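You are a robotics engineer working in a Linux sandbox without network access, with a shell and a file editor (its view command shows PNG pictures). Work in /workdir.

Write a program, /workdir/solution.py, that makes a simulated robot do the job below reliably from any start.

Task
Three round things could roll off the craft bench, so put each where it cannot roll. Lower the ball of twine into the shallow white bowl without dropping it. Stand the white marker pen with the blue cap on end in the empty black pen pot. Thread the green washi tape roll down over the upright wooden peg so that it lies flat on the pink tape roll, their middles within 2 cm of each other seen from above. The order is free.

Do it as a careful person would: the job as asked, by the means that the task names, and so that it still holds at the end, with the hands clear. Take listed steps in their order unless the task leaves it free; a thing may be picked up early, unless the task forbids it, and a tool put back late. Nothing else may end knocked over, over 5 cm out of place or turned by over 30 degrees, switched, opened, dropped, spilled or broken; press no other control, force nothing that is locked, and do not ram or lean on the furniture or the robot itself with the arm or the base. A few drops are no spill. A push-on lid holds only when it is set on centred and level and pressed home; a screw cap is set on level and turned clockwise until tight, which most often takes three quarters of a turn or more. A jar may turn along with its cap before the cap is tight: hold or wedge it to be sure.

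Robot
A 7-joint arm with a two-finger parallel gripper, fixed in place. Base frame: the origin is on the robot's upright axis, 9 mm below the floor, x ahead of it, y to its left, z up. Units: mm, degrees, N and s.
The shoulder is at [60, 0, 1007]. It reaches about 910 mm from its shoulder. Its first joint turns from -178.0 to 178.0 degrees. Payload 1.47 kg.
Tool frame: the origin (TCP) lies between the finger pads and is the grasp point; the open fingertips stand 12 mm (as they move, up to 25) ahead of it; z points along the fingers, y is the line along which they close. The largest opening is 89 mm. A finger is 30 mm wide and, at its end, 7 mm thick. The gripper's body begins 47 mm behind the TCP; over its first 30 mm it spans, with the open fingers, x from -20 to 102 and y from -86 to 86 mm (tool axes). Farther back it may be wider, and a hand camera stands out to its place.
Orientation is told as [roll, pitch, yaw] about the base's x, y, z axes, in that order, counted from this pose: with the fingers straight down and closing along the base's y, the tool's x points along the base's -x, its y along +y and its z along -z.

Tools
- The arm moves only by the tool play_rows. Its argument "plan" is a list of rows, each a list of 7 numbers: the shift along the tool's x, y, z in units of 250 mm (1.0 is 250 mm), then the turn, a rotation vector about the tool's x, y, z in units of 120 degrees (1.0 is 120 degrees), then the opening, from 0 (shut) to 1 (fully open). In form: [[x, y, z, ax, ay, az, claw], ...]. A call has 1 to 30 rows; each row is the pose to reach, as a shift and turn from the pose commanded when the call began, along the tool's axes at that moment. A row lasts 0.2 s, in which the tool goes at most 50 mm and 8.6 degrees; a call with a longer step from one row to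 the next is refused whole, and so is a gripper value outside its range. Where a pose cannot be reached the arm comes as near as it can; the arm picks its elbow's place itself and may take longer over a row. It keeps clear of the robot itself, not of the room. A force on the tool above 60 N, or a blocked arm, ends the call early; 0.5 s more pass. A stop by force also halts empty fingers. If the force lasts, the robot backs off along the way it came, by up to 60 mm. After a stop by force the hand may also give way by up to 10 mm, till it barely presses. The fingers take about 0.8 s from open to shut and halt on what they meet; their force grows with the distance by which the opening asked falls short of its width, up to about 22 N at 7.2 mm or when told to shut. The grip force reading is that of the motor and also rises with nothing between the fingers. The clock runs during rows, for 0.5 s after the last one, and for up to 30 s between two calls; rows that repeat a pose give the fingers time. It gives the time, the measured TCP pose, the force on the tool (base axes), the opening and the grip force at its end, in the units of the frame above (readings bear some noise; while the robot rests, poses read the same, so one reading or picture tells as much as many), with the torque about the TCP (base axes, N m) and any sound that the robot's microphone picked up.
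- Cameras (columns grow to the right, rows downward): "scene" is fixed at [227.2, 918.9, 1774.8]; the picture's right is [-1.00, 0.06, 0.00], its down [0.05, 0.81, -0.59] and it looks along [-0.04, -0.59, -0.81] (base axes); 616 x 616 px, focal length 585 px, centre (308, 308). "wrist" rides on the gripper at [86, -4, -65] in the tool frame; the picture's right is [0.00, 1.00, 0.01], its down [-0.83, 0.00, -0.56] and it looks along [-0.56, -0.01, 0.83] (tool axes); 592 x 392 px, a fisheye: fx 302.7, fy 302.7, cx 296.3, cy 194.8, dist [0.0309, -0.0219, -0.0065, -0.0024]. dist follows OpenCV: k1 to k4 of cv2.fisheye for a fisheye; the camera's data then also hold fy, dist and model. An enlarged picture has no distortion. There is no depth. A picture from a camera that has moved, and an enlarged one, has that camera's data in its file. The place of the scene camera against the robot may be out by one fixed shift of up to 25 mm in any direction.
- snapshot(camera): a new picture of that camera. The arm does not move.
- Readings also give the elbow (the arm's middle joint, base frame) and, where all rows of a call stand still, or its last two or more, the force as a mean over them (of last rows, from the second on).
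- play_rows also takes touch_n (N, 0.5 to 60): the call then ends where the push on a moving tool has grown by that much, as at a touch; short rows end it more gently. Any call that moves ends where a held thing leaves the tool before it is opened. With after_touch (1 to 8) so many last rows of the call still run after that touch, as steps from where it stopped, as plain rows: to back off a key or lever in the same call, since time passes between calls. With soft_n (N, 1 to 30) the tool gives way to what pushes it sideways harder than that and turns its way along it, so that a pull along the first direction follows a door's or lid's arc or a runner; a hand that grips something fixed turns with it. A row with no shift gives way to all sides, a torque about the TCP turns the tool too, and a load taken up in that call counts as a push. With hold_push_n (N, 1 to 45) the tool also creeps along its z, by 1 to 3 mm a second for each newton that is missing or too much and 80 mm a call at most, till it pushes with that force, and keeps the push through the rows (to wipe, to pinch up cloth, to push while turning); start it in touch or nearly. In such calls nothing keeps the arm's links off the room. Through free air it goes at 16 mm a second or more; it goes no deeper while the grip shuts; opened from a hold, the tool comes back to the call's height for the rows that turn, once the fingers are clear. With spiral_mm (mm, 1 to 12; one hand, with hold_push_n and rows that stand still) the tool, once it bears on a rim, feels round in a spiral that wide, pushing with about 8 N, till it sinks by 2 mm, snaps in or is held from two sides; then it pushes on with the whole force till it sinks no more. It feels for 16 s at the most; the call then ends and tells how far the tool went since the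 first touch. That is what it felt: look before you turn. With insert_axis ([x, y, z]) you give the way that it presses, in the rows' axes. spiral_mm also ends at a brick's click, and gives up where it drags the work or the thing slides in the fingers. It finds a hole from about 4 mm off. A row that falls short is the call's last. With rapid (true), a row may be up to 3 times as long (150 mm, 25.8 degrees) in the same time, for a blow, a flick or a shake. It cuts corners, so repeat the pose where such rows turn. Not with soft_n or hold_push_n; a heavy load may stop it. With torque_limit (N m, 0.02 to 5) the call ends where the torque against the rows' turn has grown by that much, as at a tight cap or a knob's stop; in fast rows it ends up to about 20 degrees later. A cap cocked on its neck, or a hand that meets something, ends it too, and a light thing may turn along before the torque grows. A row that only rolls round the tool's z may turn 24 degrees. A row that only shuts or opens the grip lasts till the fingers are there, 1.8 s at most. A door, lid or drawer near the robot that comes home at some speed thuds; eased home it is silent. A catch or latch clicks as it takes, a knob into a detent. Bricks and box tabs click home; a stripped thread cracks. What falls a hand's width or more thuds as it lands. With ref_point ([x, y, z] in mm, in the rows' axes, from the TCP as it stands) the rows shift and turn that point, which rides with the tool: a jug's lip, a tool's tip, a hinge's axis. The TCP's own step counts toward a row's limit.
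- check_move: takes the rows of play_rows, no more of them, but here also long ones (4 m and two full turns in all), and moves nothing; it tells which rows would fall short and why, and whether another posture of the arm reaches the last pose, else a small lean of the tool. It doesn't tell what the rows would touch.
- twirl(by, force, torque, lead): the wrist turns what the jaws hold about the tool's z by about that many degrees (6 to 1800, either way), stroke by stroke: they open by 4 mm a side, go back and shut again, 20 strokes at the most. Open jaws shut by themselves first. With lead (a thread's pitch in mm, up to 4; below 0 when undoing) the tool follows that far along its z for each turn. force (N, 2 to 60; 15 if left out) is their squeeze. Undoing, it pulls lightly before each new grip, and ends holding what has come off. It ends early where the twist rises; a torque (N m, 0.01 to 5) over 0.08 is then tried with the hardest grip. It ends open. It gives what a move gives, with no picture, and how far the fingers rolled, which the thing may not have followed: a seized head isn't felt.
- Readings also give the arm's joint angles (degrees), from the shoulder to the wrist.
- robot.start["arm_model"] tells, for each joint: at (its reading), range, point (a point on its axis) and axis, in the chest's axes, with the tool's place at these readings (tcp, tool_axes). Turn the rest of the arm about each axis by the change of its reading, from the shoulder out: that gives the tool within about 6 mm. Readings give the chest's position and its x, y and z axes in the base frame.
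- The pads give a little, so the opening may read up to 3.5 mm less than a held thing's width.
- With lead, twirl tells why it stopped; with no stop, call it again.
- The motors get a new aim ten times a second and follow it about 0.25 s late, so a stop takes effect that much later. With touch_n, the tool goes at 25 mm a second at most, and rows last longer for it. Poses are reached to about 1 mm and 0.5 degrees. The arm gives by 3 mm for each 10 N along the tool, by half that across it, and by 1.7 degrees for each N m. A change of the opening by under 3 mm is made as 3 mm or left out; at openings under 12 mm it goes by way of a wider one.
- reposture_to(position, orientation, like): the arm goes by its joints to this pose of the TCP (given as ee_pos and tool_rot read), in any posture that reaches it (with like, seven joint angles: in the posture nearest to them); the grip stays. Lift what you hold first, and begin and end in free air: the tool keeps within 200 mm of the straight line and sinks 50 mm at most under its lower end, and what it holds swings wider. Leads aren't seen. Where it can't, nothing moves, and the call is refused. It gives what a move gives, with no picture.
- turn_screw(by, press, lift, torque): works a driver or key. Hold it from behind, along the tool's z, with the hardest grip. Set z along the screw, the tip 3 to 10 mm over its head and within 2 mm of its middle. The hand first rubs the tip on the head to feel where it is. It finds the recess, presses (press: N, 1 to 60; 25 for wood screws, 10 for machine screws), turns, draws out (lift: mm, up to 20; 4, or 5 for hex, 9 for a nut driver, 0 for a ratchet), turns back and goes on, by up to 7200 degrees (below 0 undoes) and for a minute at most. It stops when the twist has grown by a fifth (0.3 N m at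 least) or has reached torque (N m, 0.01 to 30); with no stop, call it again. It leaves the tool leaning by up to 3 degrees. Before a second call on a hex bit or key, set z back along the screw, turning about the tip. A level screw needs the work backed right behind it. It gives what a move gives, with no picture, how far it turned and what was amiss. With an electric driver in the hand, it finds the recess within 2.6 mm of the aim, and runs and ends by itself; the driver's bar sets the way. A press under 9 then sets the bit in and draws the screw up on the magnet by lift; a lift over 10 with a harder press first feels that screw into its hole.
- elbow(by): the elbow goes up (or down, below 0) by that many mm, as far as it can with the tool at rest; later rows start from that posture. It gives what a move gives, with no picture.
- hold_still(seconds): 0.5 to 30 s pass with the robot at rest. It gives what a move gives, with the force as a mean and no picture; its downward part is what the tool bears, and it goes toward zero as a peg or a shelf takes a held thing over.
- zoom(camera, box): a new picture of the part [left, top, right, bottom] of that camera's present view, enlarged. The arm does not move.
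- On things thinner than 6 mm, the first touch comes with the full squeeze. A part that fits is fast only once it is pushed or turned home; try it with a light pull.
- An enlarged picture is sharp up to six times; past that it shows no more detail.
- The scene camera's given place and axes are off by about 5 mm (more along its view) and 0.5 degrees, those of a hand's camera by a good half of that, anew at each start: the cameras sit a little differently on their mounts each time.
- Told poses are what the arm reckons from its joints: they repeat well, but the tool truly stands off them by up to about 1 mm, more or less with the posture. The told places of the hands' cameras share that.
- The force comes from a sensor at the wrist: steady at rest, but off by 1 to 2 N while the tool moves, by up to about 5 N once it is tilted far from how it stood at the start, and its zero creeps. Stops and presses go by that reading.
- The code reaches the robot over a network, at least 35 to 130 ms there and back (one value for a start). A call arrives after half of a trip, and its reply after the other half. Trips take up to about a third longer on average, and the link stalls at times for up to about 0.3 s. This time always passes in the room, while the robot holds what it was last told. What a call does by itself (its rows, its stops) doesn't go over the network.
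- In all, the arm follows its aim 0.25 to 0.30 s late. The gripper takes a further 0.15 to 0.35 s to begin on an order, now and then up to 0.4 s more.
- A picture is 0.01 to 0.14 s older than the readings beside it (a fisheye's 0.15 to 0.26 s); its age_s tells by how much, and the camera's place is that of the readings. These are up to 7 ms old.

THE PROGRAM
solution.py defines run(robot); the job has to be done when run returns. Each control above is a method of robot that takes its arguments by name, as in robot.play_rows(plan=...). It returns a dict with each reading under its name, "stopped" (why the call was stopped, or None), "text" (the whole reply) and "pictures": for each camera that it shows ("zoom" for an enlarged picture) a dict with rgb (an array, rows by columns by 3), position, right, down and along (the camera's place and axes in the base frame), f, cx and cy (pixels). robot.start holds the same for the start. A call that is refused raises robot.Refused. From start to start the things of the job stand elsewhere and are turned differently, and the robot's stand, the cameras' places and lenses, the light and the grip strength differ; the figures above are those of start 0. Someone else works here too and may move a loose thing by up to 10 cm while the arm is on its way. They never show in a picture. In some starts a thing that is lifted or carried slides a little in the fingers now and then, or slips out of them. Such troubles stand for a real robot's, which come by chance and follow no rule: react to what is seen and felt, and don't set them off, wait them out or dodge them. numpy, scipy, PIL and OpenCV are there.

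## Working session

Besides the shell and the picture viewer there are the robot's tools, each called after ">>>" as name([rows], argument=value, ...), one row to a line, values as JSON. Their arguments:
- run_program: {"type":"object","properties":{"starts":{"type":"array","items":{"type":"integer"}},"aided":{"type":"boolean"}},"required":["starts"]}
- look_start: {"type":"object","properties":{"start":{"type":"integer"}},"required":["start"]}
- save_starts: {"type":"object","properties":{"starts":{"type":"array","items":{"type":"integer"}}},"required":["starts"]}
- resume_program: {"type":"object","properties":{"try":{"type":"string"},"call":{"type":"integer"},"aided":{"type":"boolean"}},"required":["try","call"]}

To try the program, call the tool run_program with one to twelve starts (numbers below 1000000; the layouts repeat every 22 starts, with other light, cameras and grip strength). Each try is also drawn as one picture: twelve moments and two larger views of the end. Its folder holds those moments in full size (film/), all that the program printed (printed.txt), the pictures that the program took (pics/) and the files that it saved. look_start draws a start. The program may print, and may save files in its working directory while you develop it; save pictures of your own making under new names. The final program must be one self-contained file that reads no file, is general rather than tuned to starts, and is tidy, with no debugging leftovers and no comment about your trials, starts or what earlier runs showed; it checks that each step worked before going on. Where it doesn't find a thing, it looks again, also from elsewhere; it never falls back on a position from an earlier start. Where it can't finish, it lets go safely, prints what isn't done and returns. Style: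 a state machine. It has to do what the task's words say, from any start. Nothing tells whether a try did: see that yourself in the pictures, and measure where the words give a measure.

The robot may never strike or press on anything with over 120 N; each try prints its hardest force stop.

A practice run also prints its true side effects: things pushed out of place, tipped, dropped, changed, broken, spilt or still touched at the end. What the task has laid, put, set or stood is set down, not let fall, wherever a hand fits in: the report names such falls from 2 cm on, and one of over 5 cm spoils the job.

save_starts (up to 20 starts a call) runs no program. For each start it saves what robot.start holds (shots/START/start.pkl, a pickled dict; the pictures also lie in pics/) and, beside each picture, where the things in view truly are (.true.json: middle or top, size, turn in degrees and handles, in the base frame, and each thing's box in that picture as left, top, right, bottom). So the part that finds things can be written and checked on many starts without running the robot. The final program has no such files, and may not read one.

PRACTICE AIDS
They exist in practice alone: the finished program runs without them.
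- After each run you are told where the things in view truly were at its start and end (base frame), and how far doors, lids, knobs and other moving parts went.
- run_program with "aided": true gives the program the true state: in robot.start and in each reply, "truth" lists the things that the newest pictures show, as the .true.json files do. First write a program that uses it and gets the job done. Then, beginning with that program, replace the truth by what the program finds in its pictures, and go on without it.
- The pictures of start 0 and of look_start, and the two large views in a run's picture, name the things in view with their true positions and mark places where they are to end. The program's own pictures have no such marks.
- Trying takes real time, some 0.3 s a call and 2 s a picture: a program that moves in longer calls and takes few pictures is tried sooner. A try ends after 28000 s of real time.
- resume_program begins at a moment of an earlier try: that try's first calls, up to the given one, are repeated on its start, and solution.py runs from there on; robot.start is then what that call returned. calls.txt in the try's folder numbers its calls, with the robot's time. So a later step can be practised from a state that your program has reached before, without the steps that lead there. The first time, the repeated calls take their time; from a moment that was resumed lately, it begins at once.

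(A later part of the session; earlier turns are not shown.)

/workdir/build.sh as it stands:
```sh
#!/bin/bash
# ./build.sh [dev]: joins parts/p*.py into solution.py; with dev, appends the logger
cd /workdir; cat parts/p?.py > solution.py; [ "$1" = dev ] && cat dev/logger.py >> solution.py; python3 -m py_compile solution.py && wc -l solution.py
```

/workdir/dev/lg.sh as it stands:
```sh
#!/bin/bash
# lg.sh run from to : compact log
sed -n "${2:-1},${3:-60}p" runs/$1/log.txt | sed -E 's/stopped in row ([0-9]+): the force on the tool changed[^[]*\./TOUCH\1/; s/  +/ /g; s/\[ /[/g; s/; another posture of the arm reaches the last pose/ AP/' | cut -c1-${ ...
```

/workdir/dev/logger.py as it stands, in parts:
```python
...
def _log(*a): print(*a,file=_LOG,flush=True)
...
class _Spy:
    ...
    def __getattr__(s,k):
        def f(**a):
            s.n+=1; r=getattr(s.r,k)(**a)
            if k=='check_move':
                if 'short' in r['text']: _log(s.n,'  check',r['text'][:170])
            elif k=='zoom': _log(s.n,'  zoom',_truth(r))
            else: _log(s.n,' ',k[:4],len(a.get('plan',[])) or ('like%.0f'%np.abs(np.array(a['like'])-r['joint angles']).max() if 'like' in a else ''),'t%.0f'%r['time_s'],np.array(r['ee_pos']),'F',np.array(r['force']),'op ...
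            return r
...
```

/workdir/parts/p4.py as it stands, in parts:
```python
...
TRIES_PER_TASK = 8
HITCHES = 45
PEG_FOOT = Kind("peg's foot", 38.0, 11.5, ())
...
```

```bash
cd /workdir && W=200 dev/lg.sh 011_start6 1 400
```

```text
== survey 
1 repo like3 t3 [191.5 436.9 1186.8] F [0.4 0.1 -0.1] op 88.9 q [70 -15 2 102 1 75 -1] 
2 play 3 t4 [190.4 437.3 1186.5] F [0.6 0.2 -0.1] op 88.9 q [70 -15 2 102 1 75 -1] 
3 zoom 
 share white 0.95
4 repo like1 t6 [358.3 345.3 1186.5] F [0.1 0.3 0.5] op 88.9 q [48 -15 0 102 0 75 -1] 
5 play 3 t7 [356.7 345.8 1186.8] F [0.5 0.1 0.3] op 88.9 q [48 -15 0 102 0 75 -1] 
6 zoom 
 share white 0.86
7 repo like1 t9 [471.2 195.9 1186.5] F [0.2 0.3 0.4] op 88.9 q [24 -15 0 102 0 76 -1] 
8 play 3 t11 [473.5 193.7 1186.5] F [0.2 0.3 0.4] op 88.9 q [24 -15 0 102 0 76 -1] 
9 zoom 
 share white 0.77
10 repo like0 t13 [516. 12. 1186.3] F [0.2 0.6 0.6] op 88.9 q [1 -15 0 102 0 76 0] 
11 play 3 t15 [516.5 8.9 1187.3] F [0.3 0.5 0.4] op 88.9 q [1 -15 0 102 0 75 -1] 
12 zoom 
 share white 0.00
13 repo like1 t17 [359.2 345.1 1186.3] F [0.6 0.3 0.3] op 88.9 q [47 -15 0 102 0 75 -1] 
14 play 3 t19 [355.7 347.2 1187. ] F [0.2 0.4 0.5] op 88.9 q [47 -15 1 102 0 75 -1] 
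 share white 0.81
15 repo like3 t22 [2.9 452.5 1187. ] F [0.5 0. 0. ] op 88.9 q [94 -15 2 102 1 75 -1] 
16 play 3 t24 [0.9 452. 1186.4] F [0.5 0. 0. ] op 88.9 q [94 -15 2 102 1 75 -1] 
17 zoom 
 share white 0.00
 fit mount_by_fingers fingers c[4.1 -2.1 -0.2] ax[0 0 100] r1.0 l1.0 s0.97 d [4.1 -2.1 -0.7] tool [-843.7 -11.8 980.5]
 fit mount_by_fingers fingers c[0. -0.1 0.5] ax[0 0 100] r1.0 l1.0 s0.97 d [0. -0.1 -0. ] tool [-847.3 -14. 978.6]
 locate ball of twine ball of twine c[475.5 323.5 865.5] ax[0 0 100] r36.8 l70.8 s1.00
 locate white bowl white bowl c[522.8 202.3 847.9] ax[0 0 100] r51.5 l36.3 s0.87
 locate green tape roll green tape roll c[407.4 508.5 838.6] ax[0 0 100] r23.4 l16.0 s1.00
 locate wooden peg wooden peg c[320.6 610.3 891.2] ax[0 0 100] r8.8 l121.0 s0.93
 locate marker pen marker pen c[236.7 554.1 839.8] ax[96 -29 0] r9.6 l142.9 s0.95
 locate pen pot pen pot c[57.1 740.3 882.7] ax[0 0 100] r43.6 l106.2 s1.00
== choose 
== find ball of twine
 route (0, 1, 0)
18 repo like1 t33 [431.2 244.7 1039.9] F [0.2 0.3 0.4] op 88.9 q [32 -19 1 130 0 52 -1] 
19 play 3 t35 [432.3 244.1 1040. ] F [0.2 0.4 0.4] op 88.9 q [32 -19 0 130 0 52 -1] 
20 zoom 
 route (0, 1, 0)
21 repo like0 t37 [493.7 100. 1039.7] F [0.2 0.4 0.8] op 88.9 q [13 -19 0 130 0 52 0] 
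22 play 3 t39 [493.4 99.5 1039.6] F [0.1 0.4 0.6] op 88.9 q [13 -19 0 130 0 52 0] 
23 zoom 
 locate white bowl white bowl c[523.5 203. 847.9] ax[0 0 100] r51.0 l36.0 s0.95
 route (0, 1, 0)
24 repo like1 t41 [473.9 215.6 1039.9] F [0.2 0.2 0.5] op 88.9 q [26 -15 0 126 0 51 0] 
25 play 3 t43 [472.1 217.9 1040.2] F [0.3 0.4 0.6] op 88.9 q [26 -15 1 126 0 51 0] 
26 zoom 
 route (0, 1, 0)
27 repo like2 t45 [377.1 342.5 1039.8] F [0.3 0.2 0.3] op 88.9 q [45 -15 1 126 0 51 0] 
28 play 3 t47 [376.2 343. 1040. ] F [0.4 0.3 0.4] op 88.9 q [45 -15 1 126 1 51 -1] 
29 zoom 
 locate ball of twine ball of twine c[475.4 324.7 866.4] ax[0 0 100] r37.6 l72.2 s1.00
== approach ball of twine
 plan_grasp Grasp(twist=20, tilt=3, cost=0.3333333333333333, final=True)
30 play 4 t48 [376.2 342.9 1040. ] F [0.4 0.3 0.4] op 88.9 q [45 -15 1 126 1 51 -1] 
 route (0, 1, 0)
31 repo like3 t50 [475.1 324.8 946.2] F [0.1 0.4 0. ] op 88.9 q [40 9 -3 109 1 58 -21] ball[524 304 865 0]
32 play 3 t52 [475.2 324.8 946.2] F [0.1 0.4 0. ] op 88.9 q [40 9 -3 109 1 58 -21] 
33 zoom 
 fit look_again ball of twine c[475. 323.9 866.4] ax[0 0 100] r37.6 l72.2 s0.02 d [-0.4 -0.8 0. ] tool [-5.1 0.3 80.1]
!! APPROACH: the ball of twine is no longer where it was
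== recover ball of twine
34 hold t54 [475.2 324.8 946.2] F [0.1 0.4 0.1] op 88.9 q [40 9 -3 109 1 58 -21] 
== choose ball of twine
== find ball of twine
 route (0, 1, 0)
35 repo like1 t56 [432.8 246.1 1040.8] F [0.2 0.4 0.4] op 88.9 q [32 -19 0 130 0 51 0] 
36 play 3 t57 [432.4 244.9 1039. ] F [0.2 0.2 0.4] op 88.9 q [32 -19 0 130 0 51 -1] 
37 zoom 
 route (0, 1, 0)
38 repo like0 t59 [494.4 101.7 1040.1] F [0.1 0.3 0.7] op 88.9 q [13 -19 0 130 0 51 0] 
39 play 3 t61 [494.5 98.8 1040. ] F [0.1 0.2 0.6] op 88.9 q [13 -19 0 130 0 51 0] 
40 zoom 
 locate white bowl white bowl c[523.7 202.9 848.2] ax[0 0 100] r51.0 l36.0 s0.95
 route (0, 1, 0)
41 repo like1 t63 [473.3 219. 1040.4] F [0.3 0.4 0.6] op 88.9 q [27 -15 0 126 0 51 0] 
42 play 3 t64 [473.4 216.5 1040. ] F [0. 0.4 0.6] op 88.9 q [27 -15 0 126 0 51 -1] 
43 zoom 
 route (0, 1, 0)
44 repo like2 t66 [377.6 342.6 1040.1] F [0.1 0.2 0.5] op 88.9 q [45 -15 1 126 0 51 -1] 
45 play 3 t68 [375.5 344.8 1040.5] F [0.1 0.3 0.5] op 88.9 q [45 -15 1 126 0 51 0] 
46 zoom 
 locate ball of twine ball of twine c[522.8 303. 865.3] ax[0 0 100] r37.6 l71.8 s0.98
== approach ball of twine
 plan_grasp Grasp(twist=40, tilt=3, cost=0.6666666666666666, final=True)
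47 play 4 t70 [375.5 344.7 1040.4] F [0.1 0.3 0.6] op 88.9 q [45 -15 1 126 0 51 0] 
 route (0, 1, 0)
48 repo like0 t71 [523.3 303.5 944.9] F [-0.2 0.2 0.2] op 88.9 q [32 15 0 101 2 60 -41] 
49 play 3 t72 [522.6 302.5 944.9] F [-0.1 0.3 0.3] op 88.9 q [32 15 0 102 2 60 -41] 
50 zoom 
 fit look_again ball of twine c[523.3 302.7 865.7] ax[0 0 100] r37.6 l71.8 s1.00 d [0.4 -0.4 0.4] tool [-3.6 1. 79.4]
== take ball of twine
52 play 3 t74 [523.7 303.4 944.9] F [-0.2 0.3 0.3] op 88.9 q [32 15 0 101 1 60 -41] 
53 play 17 t78 [523.4 303.3 881.7] F [0.1 0.3 0.2] op 88.9 q [31 19 0 107 1 51 -41] 
54 zoom 
 fit look_again ball of twine c[523.8 303.5 866. ] ax[0 0 100] r37.6 l71.8 s0.95 d [0.6 0.8 0.3] tool [-0.3 0.4 15.8]
55 play 6 t80 [523.1 303.5 875.3] F [0. 0.2 0.4] op 88.9 q [31 19 1 107 2 50 -42] 
56 play 4 t82 [523.3 303.5 875.6] F [0.2 0.4 2.7] op 71.3 q [31 19 1 107 2 50 -42] 
57 play 6 t84 [523.3 303.5 906.9] F [0.1 0.2 -0.4] op 71.3 q [31 17 1 105 1 54 -41] ball[523 304 897 1]tool[-0.1 -0.5 9.9]
58 zoom 
 fit look_at_load ball of twine c[523.5 304.4 897.5] ax[0 0 100] r37.6 l71.8 s0.83 d [-0.1 0.9 0.2] tool [0.4 0.1 9.4]
 fit look_at_load ball of twine c[523.2 304.8 898.3] ax[0 0 100] r37.6 l71.8 s0.85 d [-0.4 1.3 1. ] tool [0.8 -0.3 8.7]
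== carry ball of twine
 route (40, 1, 0)
59 play 4 t85 [523.1 303.4 947.4] F [0. 0.1 -0.4] op 71.3 q [31 15 1 101 2 61 -41] ball[523 304 937 1]tool[-0. -0.2 10.4]
60 repo like1 t87 [444.7 168.6 966.1] F [-0.1 0.6 -0.4] op 71.3 q [23 -11 0 130 0 58 0] ball[445 169 956 1]tool[-0.1 -0.2 10.1]
61 play 3 t88 [445.6 168.4 967.2] F [0. 0.4 -0.2] op 71.3 q [23 -11 0 129 0 58 0] 
62 zoom 
 fit look_at_load ball of twine c[446.8 169. 958. ] ax[0 0 100] r37.6 l71.8 s0.93 d [0.9 1.1 0.2] tool [0.9 -0.1 9.4]
 fit look_at_load ball of twine c[447.1 169.4 958.2] ax[0 0 100] r37.6 l71.8 s0.92 d [0.7 0.8 0.2] tool [1.4 -0.3 9.2]
63 zoom 
 fit look_again white bowl c[523.4 202.5 848.1] ax[0 0 100] r51.0 l36.0 s0.78 d [-0.3 -0.4 -0.1] tool [78.5 -0.7 123.6]
== set_down ball of twine
65 play 7 t90 [521.5 202.1 925.1] F [-0.1 0.5 -0.1] op 71.3 q [22 7 0 116 0 53 0] ball[522 202 915 1]tool[-0.1 0.3 10.1]
66 zoom 
 fit look_at_load ball of twine c[522.4 202.5 915.8] ax[1 0 100] r37.6 l71.8 s0.99 d [0.6 0.8 0.1] tool [0.5 0. 9.5]
 fit look_at_load ball of twine c[522.6 202.7 915.9] ax[1 0 100] r37.6 l71.8 s0.99 d [-0.1 -0.1 -0. ] tool [0.7 -0.1 9.4]
 fit holder_shows white bowl c[523.6 202.9 848.1] ax[0 0 100] r51.0 l36.0 s0.86 d [0.2 0.4 -0. ] tool [-1.4 0.2 77.2]
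 holder_shows 0.86
67 play 12 t93 [521.6 202.3 892.6] F [-0.1 0.4 -0.2] op 71.3 q [22 9 0 119 0 48 0] ball[522 203 882 1]tool[0.1 -0.5 10.6]
68 play 24 t97 [521.7 202.4 882.6] F [-0.3 0.2 0.9] op 71.3 q [22 10 0 119 0 47 0] stopped in row 14: the force on the tool changed by as much as was asked; the commanded pose now lies on the row's li
69 play 4 t99 [521.7 202.4 882.6] F [-0.3 0.3 0.4] op 82.1 q [22 10 0 119 0 47 0] ball[520 202 872 0]tool[-2.2 -0.3 10.5] bowl[522 203 849 0]tool[-1.1 -0.4 33.6]
70 play 7 t101 [521.6 202.1 937.6] F [-0.2 0.5 0.2] op 82.1 q [22 6 1 115 0 55 0] 
== check ball of twine
 route (40, 1, 0)
71 play 4 t102 [521.5 202.4 977.8] F [-0.2 0.4 0.1] op 82.1 q [22 4 1 111 0 62 0] 
72 repo like1 t103 [432.1 245.3 1070.4] F [0. 0.3 0.6] op 82.1 q [32 -20 0 125 0 57 0] 
73 play 3 t105 [432.8 244.8 1069.6] F [0. 0.3 0.5] op 82.1 q [32 -20 0 125 0 56 0] 
74 zoom 
 route (0, 1, 0)
75 repo like0 t107 [493.8 100.7 1069.5] F [-0.1 0.4 0.6] op 82.1 q [12 -20 0 125 0 56 0] 
76 play 3 t109 [494.2 99.3 1070.5] F [0.2 0.4 0.7] op 82.1 q [12 -20 0 125 0 57 0] 
77 zoom 
 share tan 0.91
 fit result white bowl c[520.5 201.9 848.3] ax[0 0 100] r51.0 l36.0 s0.88 d [-2.9 -0.6 0.1] tool [-19.2 -93.1 227.1]
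 result ball of twine c[523.4 202.5 872. ] ax[0 0 100] r37.6 l71.8 s0.99
== choose ball of twine
== find green tape roll
 route (0, 1, 0)
78 repo like0 t111 [371.2 516.8 1039.8] F [-0.1 0.1 0.5] op 82.1 q [59 10 0 97 0 54 0] 
79 play 3 t112 [374.2 515.6 1040.5] F [-0.1 0.5 0.2] op 82.1 q [58 11 0 96 0 54 0] 
80 zoom 
 route (0, 1, 0)
81 repo like2 t113 [222.4 580.9 1040.1] F [0.1 0.4 0.6] op 82.1 q [72 11 2 96 0 54 0] 
82 play 3 t114 [224. 581.5 1040. ] F [-0.1 0.3 0.1] op 82.1 q [72 11 2 96 0 54 0] 
83 zoom 
 locate wooden peg wooden peg c[320.4 611.4 891.7] ax[0 0 100] r9.3 l122.1 s0.80
 route (0, 1, 0)
84 repo like2 t116 [305.6 498.6 1040. ] F [0.2 0.4 0.3] op 82.1 q [65 1 -1 108 0 52 0] 
85 play 3 t118 [307.5 497.7 1039.8] F [0.1 0.5 0.3] op 82.1 q [65 1 -2 108 0 52 -1] 
86 zoom 
 route (0, 1, 0)
87 repo like9 t119 [440. 405.2 1039.9] F [0.1 0.6 0.3] op 82.1 q [55 1 -9 108 0 52 -1] 
88 play 3 t121 [439.3 406.5 1039.8] F [-0.1 0.4 0.2] op 82.1 q [55 1 -8 108 0 52 0] 
89 zoom 
 locate green tape roll green tape roll c[407.5 509.2 838.7] ax[0 0 100] r23.3 l15.9 s0.99
== approach green tape roll
 plan_grasp Grasp(twist=0, tilt=46, cost=0.0, final=True)
90 play 4 t123 [439.3 406.4 1039.8] F [-0.1 0.4 0.2] op 70.8 q [55 1 -8 108 0 52 0] 
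 route (0, 1, 40)
91 repo like4 t125 [403.9 503.6 943.6] F [0.4 0.3 0.2] op 70.8 q [56 11 0 130 3 -7 -2] 
92 play 4 t126 [404.3 504.8 903.4] F [0.3 0.4 0.5] op 70.8 q [54 17 2 131 3 -14 -2] 
93 zoom 
 fit look_again green tape roll c[408.3 510.2 838.7] ax[0 0 100] r23.3 l15.9 s1.00 d [0.8 1.1 -0. ] tool [-42. 0.3 49.7]
== take green tape roll
95 play 3 t128 [404.2 504.8 903.4] F [0.5 0.6 0.4] op 70.8 q [54 17 1 131 2 -15 -3] 
96 play 11 t130 [405. 505.3 864.4] F [0.4 0.5 0.5] op 70.8 q [53 23 3 131 2 -20 -2] 
97 zoom 
 fit look_again green tape roll c[408.1 510.3 838.6] ax[0 0 100] r23.3 l15.9 s1.00 d [-0.3 0.1 -0.1] tool [-14.4 -0. 22.3]
98 play 6 t132 [405.3 505.4 858.2] F [0.3 0.6 0.5] op 70.8 q [53 24 3 131 2 -21 -2] 
99 play 4 t134 [405.2 505.4 858.3] F [0.2 0.5 0.6] op 46.0 q [53 24 3 131 2 -21 -2] 
100 play 6 t136 [404.7 505.5 890.3] F [0.2 0.5 0.6] op 46.0 q [54 19 1 131 3 -16 -3] roll[408 511 871 0]tool[-9.5 -0.5 18. ]
101 zoom 
 fit look_at_load green tape roll c[407.5 510.1 871.5] ax[-1 0 100] r23.3 l15.9 s0.71 d [0.4 0.1 0.9] tool [-9.4 -0.1 17.3]
 fit look_at_load green tape roll c[407.9 510.6 870.5] ax[-1 0 100] r23.3 l15.9 s1.00 d [0.8 0.6 -0.1] tool [-9.6 -0.1 18.5]
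== carry green tape roll
 route (0, 1, 0)
102 repo like6 t138 [278.3 513.4 1005.5] F [0.6 0.6 0.1] op 46.0 q [61 -5 6 138 2 0 -1] roll[281 519 986 0]tool[-9.8 0.2 18. ]
103 play 3 t139 [279.9 512.7 1005.3] F [1. 0. -0.5] op 46.0 q [62 -5 5 138 4 0 -3] 
104 zoom roll[279 520 986 0]
 fit look_at_load green tape roll c[278.6 519.5 986.9] ax[0 0 100] r23.3 l15.9 s0.72 d [0.4 0.2 1. ] tool [-9.3 -0.1 17.3]
 fit look_at_load green tape roll c[279. 520.2 985.6] ax[0 0 100] r23.3 l15.9 s0.94 d [0.1 0.1 -0.2] tool [-9.7 -0. 18.7]
105 zoom roll[283 518 986 0]
 fit look_again wooden peg c[324.7 609.9 891.7] ax[0 0 100] r9.3 l122.1 s0.81 d [4.3 -1.5 0. ] tool [-7.7 1.7 156.2]
== set_down green tape roll
107 play 8 t141 [320.1 604.5 995.3] F [0. 0.3 0.2] op 46.0 q [65 13 1 117 0 2 0] roll[322 610 976 0]tool[-9.9 -0.4 17.6]
108 zoom 
 fit look_at_load green tape roll c[322.6 609.4 976.9] ax[0 0 100] r23.3 l15.9 s0.71 d [0.4 0.2 1. ] tool [-9.3 -0.1 17.3]
 fit look_at_load green tape roll c[323. 610.1 975.7] ax[0 0 100] r23.3 l15.9 s0.97 d [-0. -0. 0.1] tool [-9.7 -0. 18.6]
 share pink 0.40
 holder_shows 0.40
109 play 30 t148 [321.2 603.8 906.1] F [0.3 0.3 -0.1] op 46.0 q [66 23 0 120 0 -10 0] roll[323 610 887 0]tool[-9.3 -0.8 17.9]
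110 play 5 t150 [319.6 604.9 894.5] F [0.2 0.2 0.2] op 46.0 q [66 24 0 120 0 -11 0] roll[322 611 875 0]tool[-9.5 -0.2 18.3]
111 play 18 t153 [319.7 605.4 886.1] F [0.3 0.6 1.1] op 46.0 q [66 26 0 120 0 -12 0] stopped in row 13: the force on the tool changed by as much as was asked; the commanded pose now lies on the row's 
112 play 4 t155 [319.8 605.3 886.1] F [0.4 0.6 0.3] op 57.2 q [66 26 0 120 0 -12 0] 
113 play 12 t158 [319.5 604.8 1005.8] F [0.4 0.4 0.3] op 57.2 q [68 12 -1 117 0 4 0] 
== check green tape roll
 route (40, 1, 0)
114 play 4 t159 [319.7 605.2 1045.9] F [0.2 0.4 0.2] op 56.8 q [67 9 0 114 0 10 0] 
115 repo like4 t161 [226.6 581.2 1069.9] F [-0.1 0.1 0.2] op 56.8 q [70 10 4 92 -1 59 0] 
116 play 3 t162 [227.1 581.1 1070.3] F [0.1 0.2 0.3] op 56.8 q [70 10 4 92 0 59 0] 
117 zoom 
 route (0, 1, 0)
118 repo like2 t164 [375.7 515.2 1069.6] F [0. 0.7 0.4] op 56.8 q [60 10 -1 92 0 59 0] 
119 play 3 t166 [377.6 515.5 1070.8] F [0.2 0.3 0.4] op 56.8 q [60 11 -1 91 0 59 0] 
120 zoom 
 fit result green tape roll c[323.3 609.1 865.9] ax[3 -2 100] r23.3 l15.9 s0.62 d [-1.4 -0.8 -0.6] tool [-11.8 -96.3 210.5]
 result green tape roll c[323.3 609.1 865.9] ax[3 -2 100] r23.3 l15.9 s0.62
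== choose green tape roll
== find marker pen
 route (0, 1, 0)
121 repo like2 t168 [146.1 667.4 1038.2] F [0.1 0.6 0.1] op 56.8 q [81 24 2 79 0 56 0] 
122 play 3 t170 [142.1 668.1 1037.9] F [0.4 0.4 0.2] op 56.8 q [81 24 2 79 -1 56 0] 
123 zoom 
 route (0, 1, 0)
124 repo like1 t172 [-22. 668.2 1038.1] F [-0.1 0.2 -0.2] op 56.8 q [96 24 1 79 0 56 0] 
125 play 3 t173 [-21.6 667.9 1038.3] F [0.2 0.4 -0.1] op 57.2 q [96 24 1 79 0 56 0] 
126 zoom 
 locate pen pot pen pot c[56.9 741.8 882.1] ax[0 0 100] r43.8 l104.8 s1.00
 route (0, 1, 0)
127 repo like4 t175 [143.7 514.6 1040.2] F [0.2 0.5 0. ] op 57.2 q [84 -4 -4 115 0 51 0] 
128 play 3 t176 [143.5 514.6 1040. ] F [0.3 0.5 0.1] op 56.8 q [84 -4 -4 115 0 51 0] 
129 zoom 
 route (0, 1, 0)
130 repo like0 t178 [295.7 465.1 1040.2] F [0.1 0.3 0.2] op 56.8 q [63 -4 0 115 0 51 0] 
131 play 3 t179 [296.6 464.8 1040.2] F [0.1 0.5 0.1] op 56.8 q [63 -4 0 115 0 51 0] 
132 zoom 
 locate marker pen marker pen c[236.8 555. 840.2] ax[96 -29 0] r9.6 l144.3 s0.74
== approach marker pen
 plan_grasp Grasp(twist=90.8197503288925, tilt=-24, cost=2.6054650021926165, final=True)
133 play 4 t181 [296.6 464.8 1040.2] F [-0.1 0.6 0.1] op 44.9 q [63 -4 0 115 0 51 -1] 
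 route (0, 1, 40)
134 repo like3 t184 [181.1 572.2 945.1] F [-0.2 0.9 0.7] op 44.9 q [84 27 2 85 -25 75 -67] 
135 play 4 t185 [180.7 571.3 905.7] F [-0.1 0.8 0.8] op 44.9 q [84 29 2 89 -26 70 -65] 
136 zoom 
 fit look_again marker pen c[237.2 555.9 840.2] ax[96 -29 0] r9.6 l144.3 s0.94 d [0.4 0.9 0. ] tool [-26.9 1.8 84.1]
== take marker pen
138 play 3 t186 [181.2 572.8 905.1] F [-0.2 0.8 0.7] op 44.9 q [84 29 2 88 -26 70 -65] 
139 play 11 t189 [181.3 573. 866.1] F [-0.4 0.7 1.1] op 44.9 q [84 32 3 90 -27 66 -63] 
140 zoom 
 fit look_again marker pen c[236.2 556.3 840.2] ax[96 -29 0] r9.6 l144.3 s0.89 d [-0.9 0.4 0. ] tool [-41.9 0.4 47.3]
141 play 5 t191 [180.9 573.1 861. ] F [0. 0.8 0.9] op 44.9 q [83 32 3 91 -27 64 -62] 
142 play 4 t193 [180.9 573. 860.9] F [-0.2 0.9 0.7] op 18.0 q [83 32 3 91 -27 64 -62] 
143 play 6 t195 [180.9 572.8 893.1] F [-0.3 0.8 0.7] op 18.0 q [83 30 3 89 -26 68 -64] pen[236 555 873 0]tool[-45. -1.1 41.6]
144 zoom 
 fit look_at_load marker pen c[236.1 555.8 872.4] ax[96 -29 0] r9.6 l144.3 s0.87 d [0.3 -0.2 0.1] tool [-45. 0. 42.2]
 fit look_at_load marker pen c[237.1 555.8 871.8] ax[96 -29 0] r9.6 l144.3 s0.84 d [1.2 -0.2 -0.5] tool [-45.6 0.2 43.1]
== carry marker pen
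 route (0, 1, 40)
!! CARRY: reposture_to was refused: it found no way there; nothing moved
== recover marker pen
146 hold t197 [180.9 572.8 893. ] F [-0.2 0.7 0.7] op 18.0 q [83 30 3 89 -26 68 -64] 
== carry marker pen
 route (40, 2, 0)
147 play 4 t199 [180.6 573.4 933. ] F [-0.3 0.6 0.2] op 18.0 q [83 28 4 86 -26 73 -66] pen[236 555 913 0]tool[-45.5 -1.3 41.7]
148 repo like5 t201 [-58. 679.2 1166.9] F [0.3 0.2 -1.2] op 18.0 q [93 9 6 98 26 19 -64] pen[-41 699 1111 75]tool[-44.8 -1. 42.4]
!! CARRY: reposture_to was refused: it found no way there; nothing moved
== recover marker pen
150 hold t203 [-57.9 679.3 1166.8] F [0.3 0.2 -1.1] op 18.0 q [93 9 6 98 26 19 -64] 
== carry marker pen
 route (0, 1, 0)
!! CARRY: reposture_to was refused: it found no way there; nothing moved
== recover marker pen
152 hold t205 [-57.9 679.3 1166.8] F [0.4 0.2 -1.2] op 18.0 q [93 9 6 98 26 19 -64] 
== set_aside marker pen
 route (0, 1, 40)
153 repo like2 t207 [181.5 572.6 936.6] F [0. 1.3 0.5] op 18.0 q [85 27 1 86 -25 73 -67] pen[237 555 916 0]tool[-45. -0.8 42.3]
154 play 4 t209 [180.3 573. 894.9] F [-0.1 0.8 0.7] op 18.0 q [84 30 2 89 -25 68 -65] pen[236 555 875 0]tool[-45.7 -1. 41.7]
155 play 20 t213 [180.1 574.1 860.9] F [-0.1 0.4 4.3] op 18.0 q [84 32 2 91 -26 64 -63] pen[236 556 841 0]tool[-45.9 -1. 41.8]
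156 play 4 t215 [180.2 573.5 859.6] F [0.6 2.4 3.3] op 28.8 q [84 32 2 91 -26 64 -63] 
157 play 7 t217 [180.5 573. 918.1] F [-0.3 0.9 0.6] op 29.3 q [84 28 3 87 -25 71 -66] 
== choose marker pen
== find marker pen
 route (0, 1, 0)
158 repo like1 t219 [143.4 668.3 1038.5] F [0.2 0.2 0.1] op 29.3 q [82 24 0 80 0 56 0] 
159 play 3 t220 [143.6 667.9 1037.1] F [0.1 0.2 0. ] op 29.3 q [82 24 0 80 0 55 0] 
160 zoom 
 route (0, 1, 0)
161 repo like3 t222 [-23.6 668.6 1038. ] F [0.5 -0.1 -0.2] op 29.3 q [95 24 2 79 -1 56 0] 
162 play 3 t223 [-20.3 668.3 1038. ] F [0.2 0.3 -0.2] op 29.3 q [94 23 2 81 -1 55 0] 
163 zoom 
 locate pen pot pen pot c[56.9 741.6 882.5] ax[0 0 100] r43.7 l105.2 s1.00
 route (0, 1, 0)
164 repo like2 t225 [141.6 517.9 1039.1] F [0.1 0.5 0.1] op 29.3 q [83 -4 -2 115 0 51 0] 
165 play 3 t227 [143.7 517.3 1041.3] F [0.2 0.5 0. ] op 29.3 q [83 -4 -2 115 0 51 0] 
166 zoom 
 route (0, 1, 0)
167 repo like2 t228 [295. 467.7 1039.7] F [-0.1 0.1 0.2] op 29.3 q [61 -4 1 115 0 51 -1] 
168 play 3 t230 [296. 468.5 1040. ] F [0.2 0.5 0.1] op 29.3 q [61 -4 1 115 0 51 0] 
169 zoom 
 locate marker pen marker pen c[236.2 555.6 840.2] ax[96 -29 0] r9.6 l144.4 s0.73
== approach marker pen
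 plan_grasp Grasp(twist=90.81434409181696, tilt=-24, cost=2.6054289606121133, final=True)
170 play 4 t232 [296. 468.4 1040. ] F [0.2 0.5 0.2] op 45.1 q [61 -4 1 115 0 51 0] 
 route (0, 1, 40)
171 repo like3 t235 [180.2 572.6 944.9] F [-0.1 0.5 0.7] op 45.1 q [84 27 3 85 -25 75 -67] 
172 play 4 t237 [180.3 573.4 905.9] F [-0.3 0.7 0.9] op 45.1 q [84 29 3 88 -26 69 -65] 
173 zoom 
 fit look_again marker pen c[236.3 556.5 840.2] ax[96 -29 0] r9.6 l144.4 s0.94 d [0.1 0.8 0. ] tool [-26.8 -0.1 84.2]
== take marker pen
175 play 3 t238 [180.4 573.1 905.6] F [-0.3 0.9 0.6] op 45.1 q [84 29 3 88 -26 70 -65] 
176 play 11 t241 [180.2 573.6 865.9] F [-0.2 0.8 0.9] op 45.1 q [83 32 3 90 -27 66 -62] 
177 zoom 
 fit look_again marker pen c[235.2 556.9 840.2] ax[96 -29 0] r9.6 l144.4 s0.89 d [-1.1 0.4 -0. ] tool [-42.1 0.9 47. ]
178 play 5 t243 [180.1 573.1 860.7] F [-0.4 0.7 0.7] op 45.1 q [83 32 3 91 -27 64 -62] 
179 play 4 t245 [180.1 573.1 860.8] F [-0.5 0.7 0.8] op 18.0 q [83 32 3 91 -27 64 -62] 
180 play 6 t247 [180.2 573.4 892.3] F [-0.2 0.9 0.5] op 18.0 q [83 30 4 88 -26 69 -64] pen[236 555 872 1]tool[-45.7 -1. 42.1]
181 zoom 
 fit look_at_load marker pen c[235.6 556.4 872.2] ax[96 -29 0] r9.6 l144.4 s0.77 d [0.3 -0.6 0.4] tool [-45. 0.3 41.7]
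 fit look_at_load marker pen c[236.6 556.4 871.6] ax[96 -29 0] r9.6 l144.4 s0.81 d [1.4 -0.6 -0.3] tool [-45.7 0.6 42.7]
== carry marker pen
 route (0, 1, 0)
182 repo like0 t251 [-3.1 637. 1090.8] F [0.2 0.5 0.2] op 18.0 q [104 6 0 110 -84 40 104] pen[6 655 1032 90]tool[-45.9 -1. 41.9]
183 play 3 t252 [-2.8 638.3 1089.5] F [0.4 0.5 0.1] op 18.0 q [104 6 0 110 -84 39 104] 
184 zoom 
 fit look_at_load marker pen c[7. 655.5 1031.7] ax[0 0 -100] r9.6 l144.4 s0.49 d [-0.8 0.1 -0.4] tool [-44.9 -0. 41.7]
 fit look_at_load marker pen c[7.2 655.7 1031.5] ax[1 0 -100] r9.6 l144.4 s0.50 d [0.1 0.4 -0.1] tool [-44.9 0.1 42.1]
185 zoom 
 fit look_again pen pot c[56.6 742.6 882.4] ax[0 0 100] r43.7 l105.2 s1.00 d [-0.2 1. -0. ] tool [-141.2 -0.1 193.5]
== set_down marker pen
187 play 8 t255 [46.3 725. 1079.5] F [0.3 0.3 0. ] op 18.0 q [98 21 -1 93 -83 33 99] pen[55 743 1021 90]tool[-45.6 -1.4 41.7]
188 zoom 
 fit look_at_load marker pen c[56.2 742. 1022.1] ax[0 0 -100] r9.6 l144.4 s0.76 d [-0.6 -0.3 0.4] tool [-44.3 0.3 41.3]
 fit look_at_load marker pen c[55.9 741.8 1022.3] ax[0 -1 -100] r9.6 l144.4 s0.88 d [-0.1 -0.6 0.9] tool [-44.3 0.1 40.8]
 share black 1.00
 holder_shows 1.00
189 play 30 t262 [46.7 724.6 990.4] F [0.5 0.5 0.1] op 18.0 q [99 27 -3 96 -96 32 115] pen[56 742 932 90]tool[-45.6 -0.7 41.4]
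190 play 6 t263 [46.1 724.9 976.2] F [0.4 0.5 0.3] op 18.0 q [99 28 -3 96 -98 32 118] pen[55 743 918 90]tool[-45.3 -1.4 41.7]
191 play 24 t267 [46.4 725.3 966.5] F [0.3 0.9 0.9] op 18.0 q [99 29 -3 96 -99 33 119] stopped in row 14: the force on the tool changed by as much as was asked; the commanded pose now lies on the row'
192 play 4 t268 [46.4 725.3 966.5] F [0.3 0.7 0.5] op 29.3 q [99 29 -3 96 -99 33 119] 
193 play 13 t272 [46.9 725.4 1091.7] F [0.3 0.5 0.2] op 29.3 q [96 20 0 92 -82 34 97] 
== check marker pen
 route (0, 1, 0)
194 repo like0 t275 [-22.9 668. 1067.6] F [0.1 0.3 0. ] op 29.3 q [97 24 0 74 0 61 0] 
195 play 3 t276 [-21.2 668.6 1067.8] F [0.2 0.4 -0.2] op 29.3 q [97 24 0 74 0 61 0] 
196 zoom 
 route (0, 1, 0)
197 repo like2 t277 [143.8 668.6 1067.3] F [0.1 0.8 0.2] op 29.3 q [81 24 2 74 -1 61 0] 
198 play 3 t278 [143.6 668.1 1067.8] F [0.3 0.4 0.1] op 29.3 q [81 24 2 75 -1 60 0] 
199 zoom 
 fit result pen pot c[56.6 741.5 882.3] ax[0 0 100] r43.7 l105.2 s1.00 d [0. -1.1 -0.1] tool [-4.1 -95.5 196. ]
 result marker pen c[56.8 741.7 907. ] ax[0 -1 100] r9.6 l144.4 s0.76
== choose marker pen
== review marker pen
 route (0, 1, 0)
200 repo like1 t280 [225.7 582. 1069.7] F [0.2 0.5 0.2] op 29.3 q [74 10 0 92 0 59 0] 
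201 play 3 t282 [228.5 580.9 1069.8] F [0.1 0.3 0.2] op 29.3 q [74 11 0 91 0 59 0] 
202 zoom 
 route (0, 1, 0)
203 repo like1 t283 [376.5 515.2 1069.8] F [-0.1 0.8 0.4] op 29.3 q [59 10 -1 92 0 59 0] 
204 play 3 t285 [376.1 515.2 1070.6] F [0.3 0.2 0.6] op 29.3 q [59 10 -1 92 0 59 0] 
205 zoom 
 fit result green tape roll c[323.2 609.2 866.8] ax[-1 -1 100] r23.3 l15.9 s0.61 d [-1.6 -0.7 0.3] tool [-10.8 -94.2 210.4]
 result green tape roll c[323.2 609.2 866.8] ax[-1 -1 100] r23.3 l15.9 s0.61
== choose marker pen
== review marker pen
 route (0, 1, 0)
206 repo like1 t287 [432.1 245.7 1070. ] F [0.2 0.4 0.6] op 29.3 q [32 -20 0 125 0 56 -1] 
207 play 3 t289 [432.7 244.1 1070.2] F [0.1 0.7 0.7] op 29.3 q [32 -20 0 125 0 57 0] 
208 zoom 
 route (0, 1, 0)
209 repo like1 t290 [494.1 98.8 1070.3] F [0. 0.2 0.3] op 29.3 q [12 -20 0 125 0 57 0] 
210 play 3 t291 [494.5 100.9 1070.1] F [0. 0.6 0.5] op 29.3 q [12 -20 0 126 0 56 0] 
211 zoom 
 share tan 0.91
 fit result white bowl c[520.5 201.9 848.2] ax[0 0 100] r51.0 l36.0 s0.86 d [-2.9 -0.6 0.1] tool [-21.4 -93.3 226.2]
 result ball of twine c[523.4 202.5 872. ] ax[0 0 100] r37.6 l71.8 s0.99
== choose marker pen
== finish marker pen
!! ball of twine: in its place
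!! green tape roll: in its place
!! marker pen: in its place
level 830.6701481339388 bearings [2.1 26.1 50.1 74.1 98.1] real 237.99649786949158
```

```bash
cd /workdir && for r in 011_start8 011_start14 011_start17 011_start13; do echo "#### $r"; grep -n -B4 -A1 "refused" runs/$r/log.txt | sed -E 's/  +/ /g' | cut -c1-170 | grep -v "fit look\|^--\|recover" | head -40; done
```

```text
#### 011_start8
146-== carry green tape roll
147- route (0, 1, 0)
148:!! CARRY: reposture_to was refused: it found no way there; nothing moved
150-86 hold t118 [492.5 367.8 903.3] F [ 0. -0.3 -0.2] op 46.0 q [ 38 10 1 140 0 -17 0] 
151-== carry green tape roll
152- route (0, 2, 0)
153:!! CARRY: reposture_to was refused: it found no way there; nothing moved
155-88 hold t121 [492.5 367.8 903.3] F [ 0.1 -0.2 -0.2] op 46.0 q [ 38 10 1 140 0 -17 0] 
156-== carry green tape roll
157- route (0, 1, 40)
158:!! CARRY: reposture_to was refused: it found no way there; nothing moved
207-== carry green tape roll
208- route (0, 1, 0)
209:!! CARRY: reposture_to was refused: it found no way there; nothing moved
211-121 hold t166 [492.9 369.5 903.9] F [ 0.2 -0.1 -0.2] op 46.0 q [ 66 16 -9 127 76 -20 -50] 
212-== carry green tape roll
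213- route (40, 2, 0)
214-122 play 4 t168 [493.6 368.9 943.7] F [0.4 0.2 0. ] op 46.0 q [ 61 14 -5 116 110 -22 -88] roll[500 372 924 0]tool[-9.2 -0.1 18.8]
215:!! CARRY: reposture_to was refused: it found no way there; nothing moved
217-124 hold t170 [493.6 368.8 943.7] F [ 0.3 0.1 -0.1] op 46.0 q [ 61 14 -5 116 110 -22 -87] 
218-== carry green tape roll
219- route (0, 2, 0)
220:!! CARRY: reposture_to was refused: it found no way there; nothing moved
269-== carry green tape roll
270- route (0, 1, 0)
271:!! CARRY: reposture_to was refused: it found no way there; nothing moved
273-157 hold t219 [495.8 366. 903.3] F [ 0. 0.2 -0.2] op 45.2 q [ 15 16 8 128 -74 -21 49] 
274-== carry green tape roll
275- route (40, 1, 40)
276-158 play 4 t221 [496. 366.3 943.5] F [0.1 0.3 0. ] op 45.2 q [ 18 14 5 117 -109 -21 87] roll[501 372 925 0]tool[-8.1 0.8 18.3]
277:!! CARRY: reposture_to was refused: it found no way there; nothing moved
279-160 hold t223 [495.9 366.4 943.3] F [ 0. 0.3 -0.1] op 45.2 q [ 18 14 5 117 -109 -21 86] 
280-== carry green tape roll
281- route (40, 2, 0)
282-161 play 4 t225 [495.4 366.5 983.3] F [0.2 0. 0.3] op 45.2 q [ 28 12 -3 109 -126 -26 108] roll[500 372 964 0]tool[-9. 0.6 18.5]
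283:!! CARRY: reposture_to was refused: it found no way there; nothing moved
332-== carry green tape roll
333- route (40, 2, 0)
334-193 play 4 t271 [496.1 366.9 943.8] F [-0.2 0.2 -0.3] op 45.6 q [ 42 5 -1 139 4 -10 -3] roll[500 370 925 0]tool[-10.1 0.1 16.6]
335:!! CARRY: reposture_to was refused: it found no way there; nothing moved
#### 011_start14
217-== carry marker pen
218- route (90, 2, 40)
219-127 play 6 t162 [365.7 326.5 908.7] F [-0.2 0.1 0. ] op 18.9 q [ 34 4 1 123 26 62 60] pen[326 357 888 0]tool[-37.2 0.5 39.3]
220-128 repo like3 t164 [240.3 490.8 985.5] F [-0.1 0.2 -0.5] op 18.9 q [ 69 -8 3 140 51 7 10] pen[210 512 947 57]tool[-36.5 0.1 39. ]
221:!! CARRY: reposture_to was refused: it found no way there; nothing moved
223-130 hold t166 [240.3 491.1 985.7] F [ 0.1 0.3 -0.3] op 18.9 q [ 69 -8 4 140 50 7 10] 
224-== carry marker pen
225- route (0, 1, 0)
226:!! CARRY: reposture_to was refused: it found no way there; nothing moved
228-132 hold t168 [240.3 491.1 985.6] F [ 0. 0.3 -0.2] op 18.9 q [ 69 -8 4 140 50 7 10] 
229-== carry marker pen
230- route (0, 1, 0)
231:!! CARRY: reposture_to was refused: it found no way there; nothing moved
281-== carry marker pen
282- route (40, 2, 0)
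283-165 play 4 t214 [366.6 328. 859.2] F [-0.4 0.2 0.1] op 18.9 q [ 35 9 1 125 28 55 57] pen[327 359 838 1]tool[-37.5 0. 39.6]
284-166 repo like4 t216 [507.8 358. 949.7] F [-0.4 -0.2 -0.3] op 18.9 q [ 37 4 -2 135 -26 -3 41] pen[503 367 896 66]tool[-36.9 0.2 40.3]
285:!! CARRY: reposture_to was refused: it found no way there; nothing moved
287-168 hold t218 [508.2 357.8 950. ] F [ 0. -0.5 0. ] op 18.9 q [ 37 4 -2 135 -26 -3 41] 
288-== carry marker pen
289- route (40, 1, 0)
290:!! CARRY: play_rows was refused: row 1 steps farther than a row can; nothing moved
292-170 hold t221 [508.2 357.8 950. ] F [ 0.1 -0.5 -0.3] op 18.9 q [ 37 4 -2 135 -26 -3 41] 
293-== carry marker pen
294- route (0, 1, 0)
295:!! CARRY: reposture_to was refused: it found no way there; nothing moved
344-== carry marker pen
345- route (90, 2, 0)
346-202 play 6 t265 [365.3 328.9 909.2] F [ 0.1 -0.2 0. ] op 18.9 q [ 35 4 1 122 26 62 60] pen[326 360 888 0]tool[-37. -0.1 39.9]
347-203 repo like6 t268 [ 333.3 626.5 1037.8] F [ 0.2 -0.1 0.2] op 18.9 q [ 73 17 2 108 65 -10 11] pen[ 314 666 1007 69]tool[-36.2 0.2 39.6]
348:!! CARRY: reposture_to was refused: it found no way there; nothing moved
350-205 hold t270 [ 333.1 626.4 1037.7] F [ 0.2 -0.2 0.2] op 18.9 q [ 73 17 2 108 65 -10 11] 
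351-== carry marker pen
352- route (40, 1, 0)
353:!! CARRY: play_rows was refused: row 1 steps farther than a row can; nothing moved
355-207 hold t272 [ 333.1 626.4 1037.8] F [0.2 0. 0.1] op 18.9 q [ 73 17 2 108 65 -10 11] 
356-== carry marker pen
357- route (40, 2, 0)
358:!! CARRY: play_rows was refused: row 1 steps farther than a row can; nothing moved
407-== carry marker pen
#### 011_start17
248-== carry marker pen
249- route (0, 1, 0)
250:!! CARRY: reposture_to was refused: it found no way there; nothing moved
252-145 hold t211 [213.7 502.7 898.9] F [ 0.3 0.4 -0.9] op 20.4 q [ 69 9 10 120 -34 45 -89] 
253-== carry marker pen
254- route (0, 1, 40)
255:!! CARRY: reposture_to was refused: it found no way there; nothing moved
257-147 hold t213 [213.7 502.7 898.9] F [ 0. 0.2 -0.9] op 20.4 q [ 69 9 10 120 -34 45 -89] 
258-== carry marker pen
259- route (40, 1, 40)
260-148 play 4 t215 [213.5 502.5 939.2] F [-0.2 0.6 -0.8] op 20.4 q [ 68 6 11 117 -30 50 -94] pen[266 516 917 0]tool[-40.8 1.1 42. ]
261:!! CARRY: reposture_to was refused: it found no way there; nothing moved
310-== carry marker pen
311- route (0, 2, 0)
312-180 repo like6 t263 [ -12.6 705.1 1126.7] F [-0.2 -0.4 0. ] op 20.4 q [ 93 14 6 106 28 -4 -78] pen[ 15 736 1084 81]tool[-41.5 0.3 42.7]
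313:!! CARRY: reposture_to was refused: it found no way there; nothing moved
315-182 hold t265 [ -12.8 705.1 1126.5] F [ 0.1 -0.5 0.1] op 20.4 q [ 93 14 6 106 28 -4 -78] 
316-== carry marker pen
317- route (0, 1, 0)
318:!! CARRY: reposture_to was refused: it found no way there; nothing moved
320-184 hold t267 [ -12.8 705.1 1126.6] F [-0.3 -0.5 0.2] op 20.4 q [ 93 14 6 106 28 -4 -78] 
321-== carry marker pen
322- route (0, 2, 0)
323-185 repo like2 t270 [-127. 643.2 1076.1] F [-0.2 -0.4 -0.1] op 20.4 q [103 11 4 101 -23 28 13] pen[-114 642 1018 65]tool[-41.6 -0.2 42.6]
324:!! CARRY: reposture_to was refused: it found no way there; nothing moved
#### 011_start13
210-121 hold t172 [430.2 532.3 886.1] F [ 0.3 -0.9 0.4] op 41.6 q [ 56 24 -1 123 -3 -14 3] 
211-== carry green tape roll
212- route (40, 1, 0)
213-122 play 4 t174 [430.2 533. 926.3] F [ 0.3 -0.4 0.3] op 41.6 q [ 54 19 0 122 -4 -7 3] roll[435 538 904 0]tool[-11.2 1.1 20.5]
214:!! CARRY: reposture_to was refused: it found no way there; nothing moved
216-124 hold t176 [430.2 533. 926.2] F [ 0.4 -0.3 0.6] op 41.6 q [ 54 19 0 122 -4 -7 3] 
217-== carry green tape roll
218- route (0, 1, 0)
219:!! CARRY: reposture_to was refused: it found no way there; nothing moved
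268-== carry green tape roll
269- route (0, 1, 0)
270:!! CARRY: reposture_to was refused: it found no way there; nothing moved
272-157 hold t223 [526.3 434.6 788.5] F [-0.1 -0.5 0.5] op 41.9 q [ 54 40 0 116 46 -27 -24] 
273-== carry green tape roll
274- route (0, 1, 40)
275:!! CARRY: reposture_to was refused: it found no way there; nothing moved
```

```bash
cd /workdir && python3 - <<'E'
s=open('dev/logger.py').read()
s=s.replace("""            s.n+=1; r=getattr(s.r,k)(**a)
""","""            s.n+=1
            try: r=getattr(s.r,k)(**a)
            except s.Refused:
                _log(s.n,'  REFUSED',k,*[f'{x}={np.array(v)}' for x,v in a.items() if x!='plan']); raise
""")
s=s.replace("""'t%.0f'%r['time_s'],np.array(r['ee_pos']),""","""'t%.0f'%r['time_s'],np.array(r['ee_pos']),*(['miss',np.array(r['ee_pos'])-a['position']] if 'like' in a else []),""")
open('dev/logger.py','w').write(s)
E
sed -i 's/^HITCHES = 45/HITCHES = 7/' parts/p4.py; ./build.sh dev; sed -i 's/^HITCHES = 7/HITCHES = 45/' parts/p4.py; head -c 1500 runs/011_start8/calls.txt; grep -n "^ *8[3-9]" runs/011_start8/calls.txt | cut -c1-400
```

```text
1492 solution.py
1 3.3 s reposture_to
2 4.5 s play_rows
3 4.6 s zoom
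4 6.8 s reposture_to
5 8.8 s play_rows
6 8.9 s zoom
7 10.4 s reposture_to
8 11.7 s play_rows
9 11.8 s zoom
10 13.2 s reposture_to
11 14.5 s play_rows
12 17.0 s reposture_to
13 19.0 s play_rows
14 19.1 s zoom
15 20.7 s reposture_to
16 22.0 s play_rows
17 22.1 s zoom
18 30.8 s reposture_to
19 32.0 s play_rows
20 32.2 s zoom
21 33.6 s reposture_to
22 34.9 s play_rows
23 35.0 s zoom
24 37.4 s reposture_to
25 39.4 s play_rows
26 39.5 s zoom
27 41.6 s reposture_to
28 43.7 s play_rows
29 43.8 s zoom
30 45.5 s play_rows
31 47.1 s reposture_to
32 48.3 s play_rows
33 48.5 s zoom
34 48.6 s check_move
35 49.9 s play_rows
36 53.9 s play_rows
37 54.0 s zoom
38 55.7 s play_rows
39 57.8 s play_rows
40 59.6 s play_rows
41 59.8 s zoom
42 61.3 s play_rows
43 62.7 s reposture_to
44 64.0 s play_rows
45 64.1 s zoom
46 64.3 s zoom
47 64.4 s check_move
48 66.5 s play_rows
49 66.6 s zoom
50 70.1 s play_rows
51 73.4 s play_rows
52 75.5 s play_rows
53 77.5 s play_rows
54 79.0 s play_rows
55 80.3 s reposture_to
56 81.5 s play_rows
57 81.6 s zoom
58 83.8 s reposture_to
59 85.8 s play_rows
60 85.9 s zoom
61 88.2 s reposture_to
62 90.3 s play_rows
63 90.4 s zoom
64 92.4 s reposture_to
65 94.5 s play_rows
66 94.6 s zoom
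67 95.8 s reposture_to
68 97.1 s play_rows
69 97.2 s zoom
70 98.7 s reposture_to
71 99.9 s play_rows
72 100.0 s zoom
73 102.1 s play_rows
74 104.2 s reposture_to
75 105.7 s play_rows
76 105.8 s zoom
77 106.0 s check_move
78 107.2 s play_row83:83 116.0 s play_rows
84:84 116.1 s zoom
85:85 118.5 s hold_still
86:86 121.0 s hold_still
87:87 123.3 s hold_still
88:88 124.3 s reposture_to
89:89 125.5 s play_rows
```

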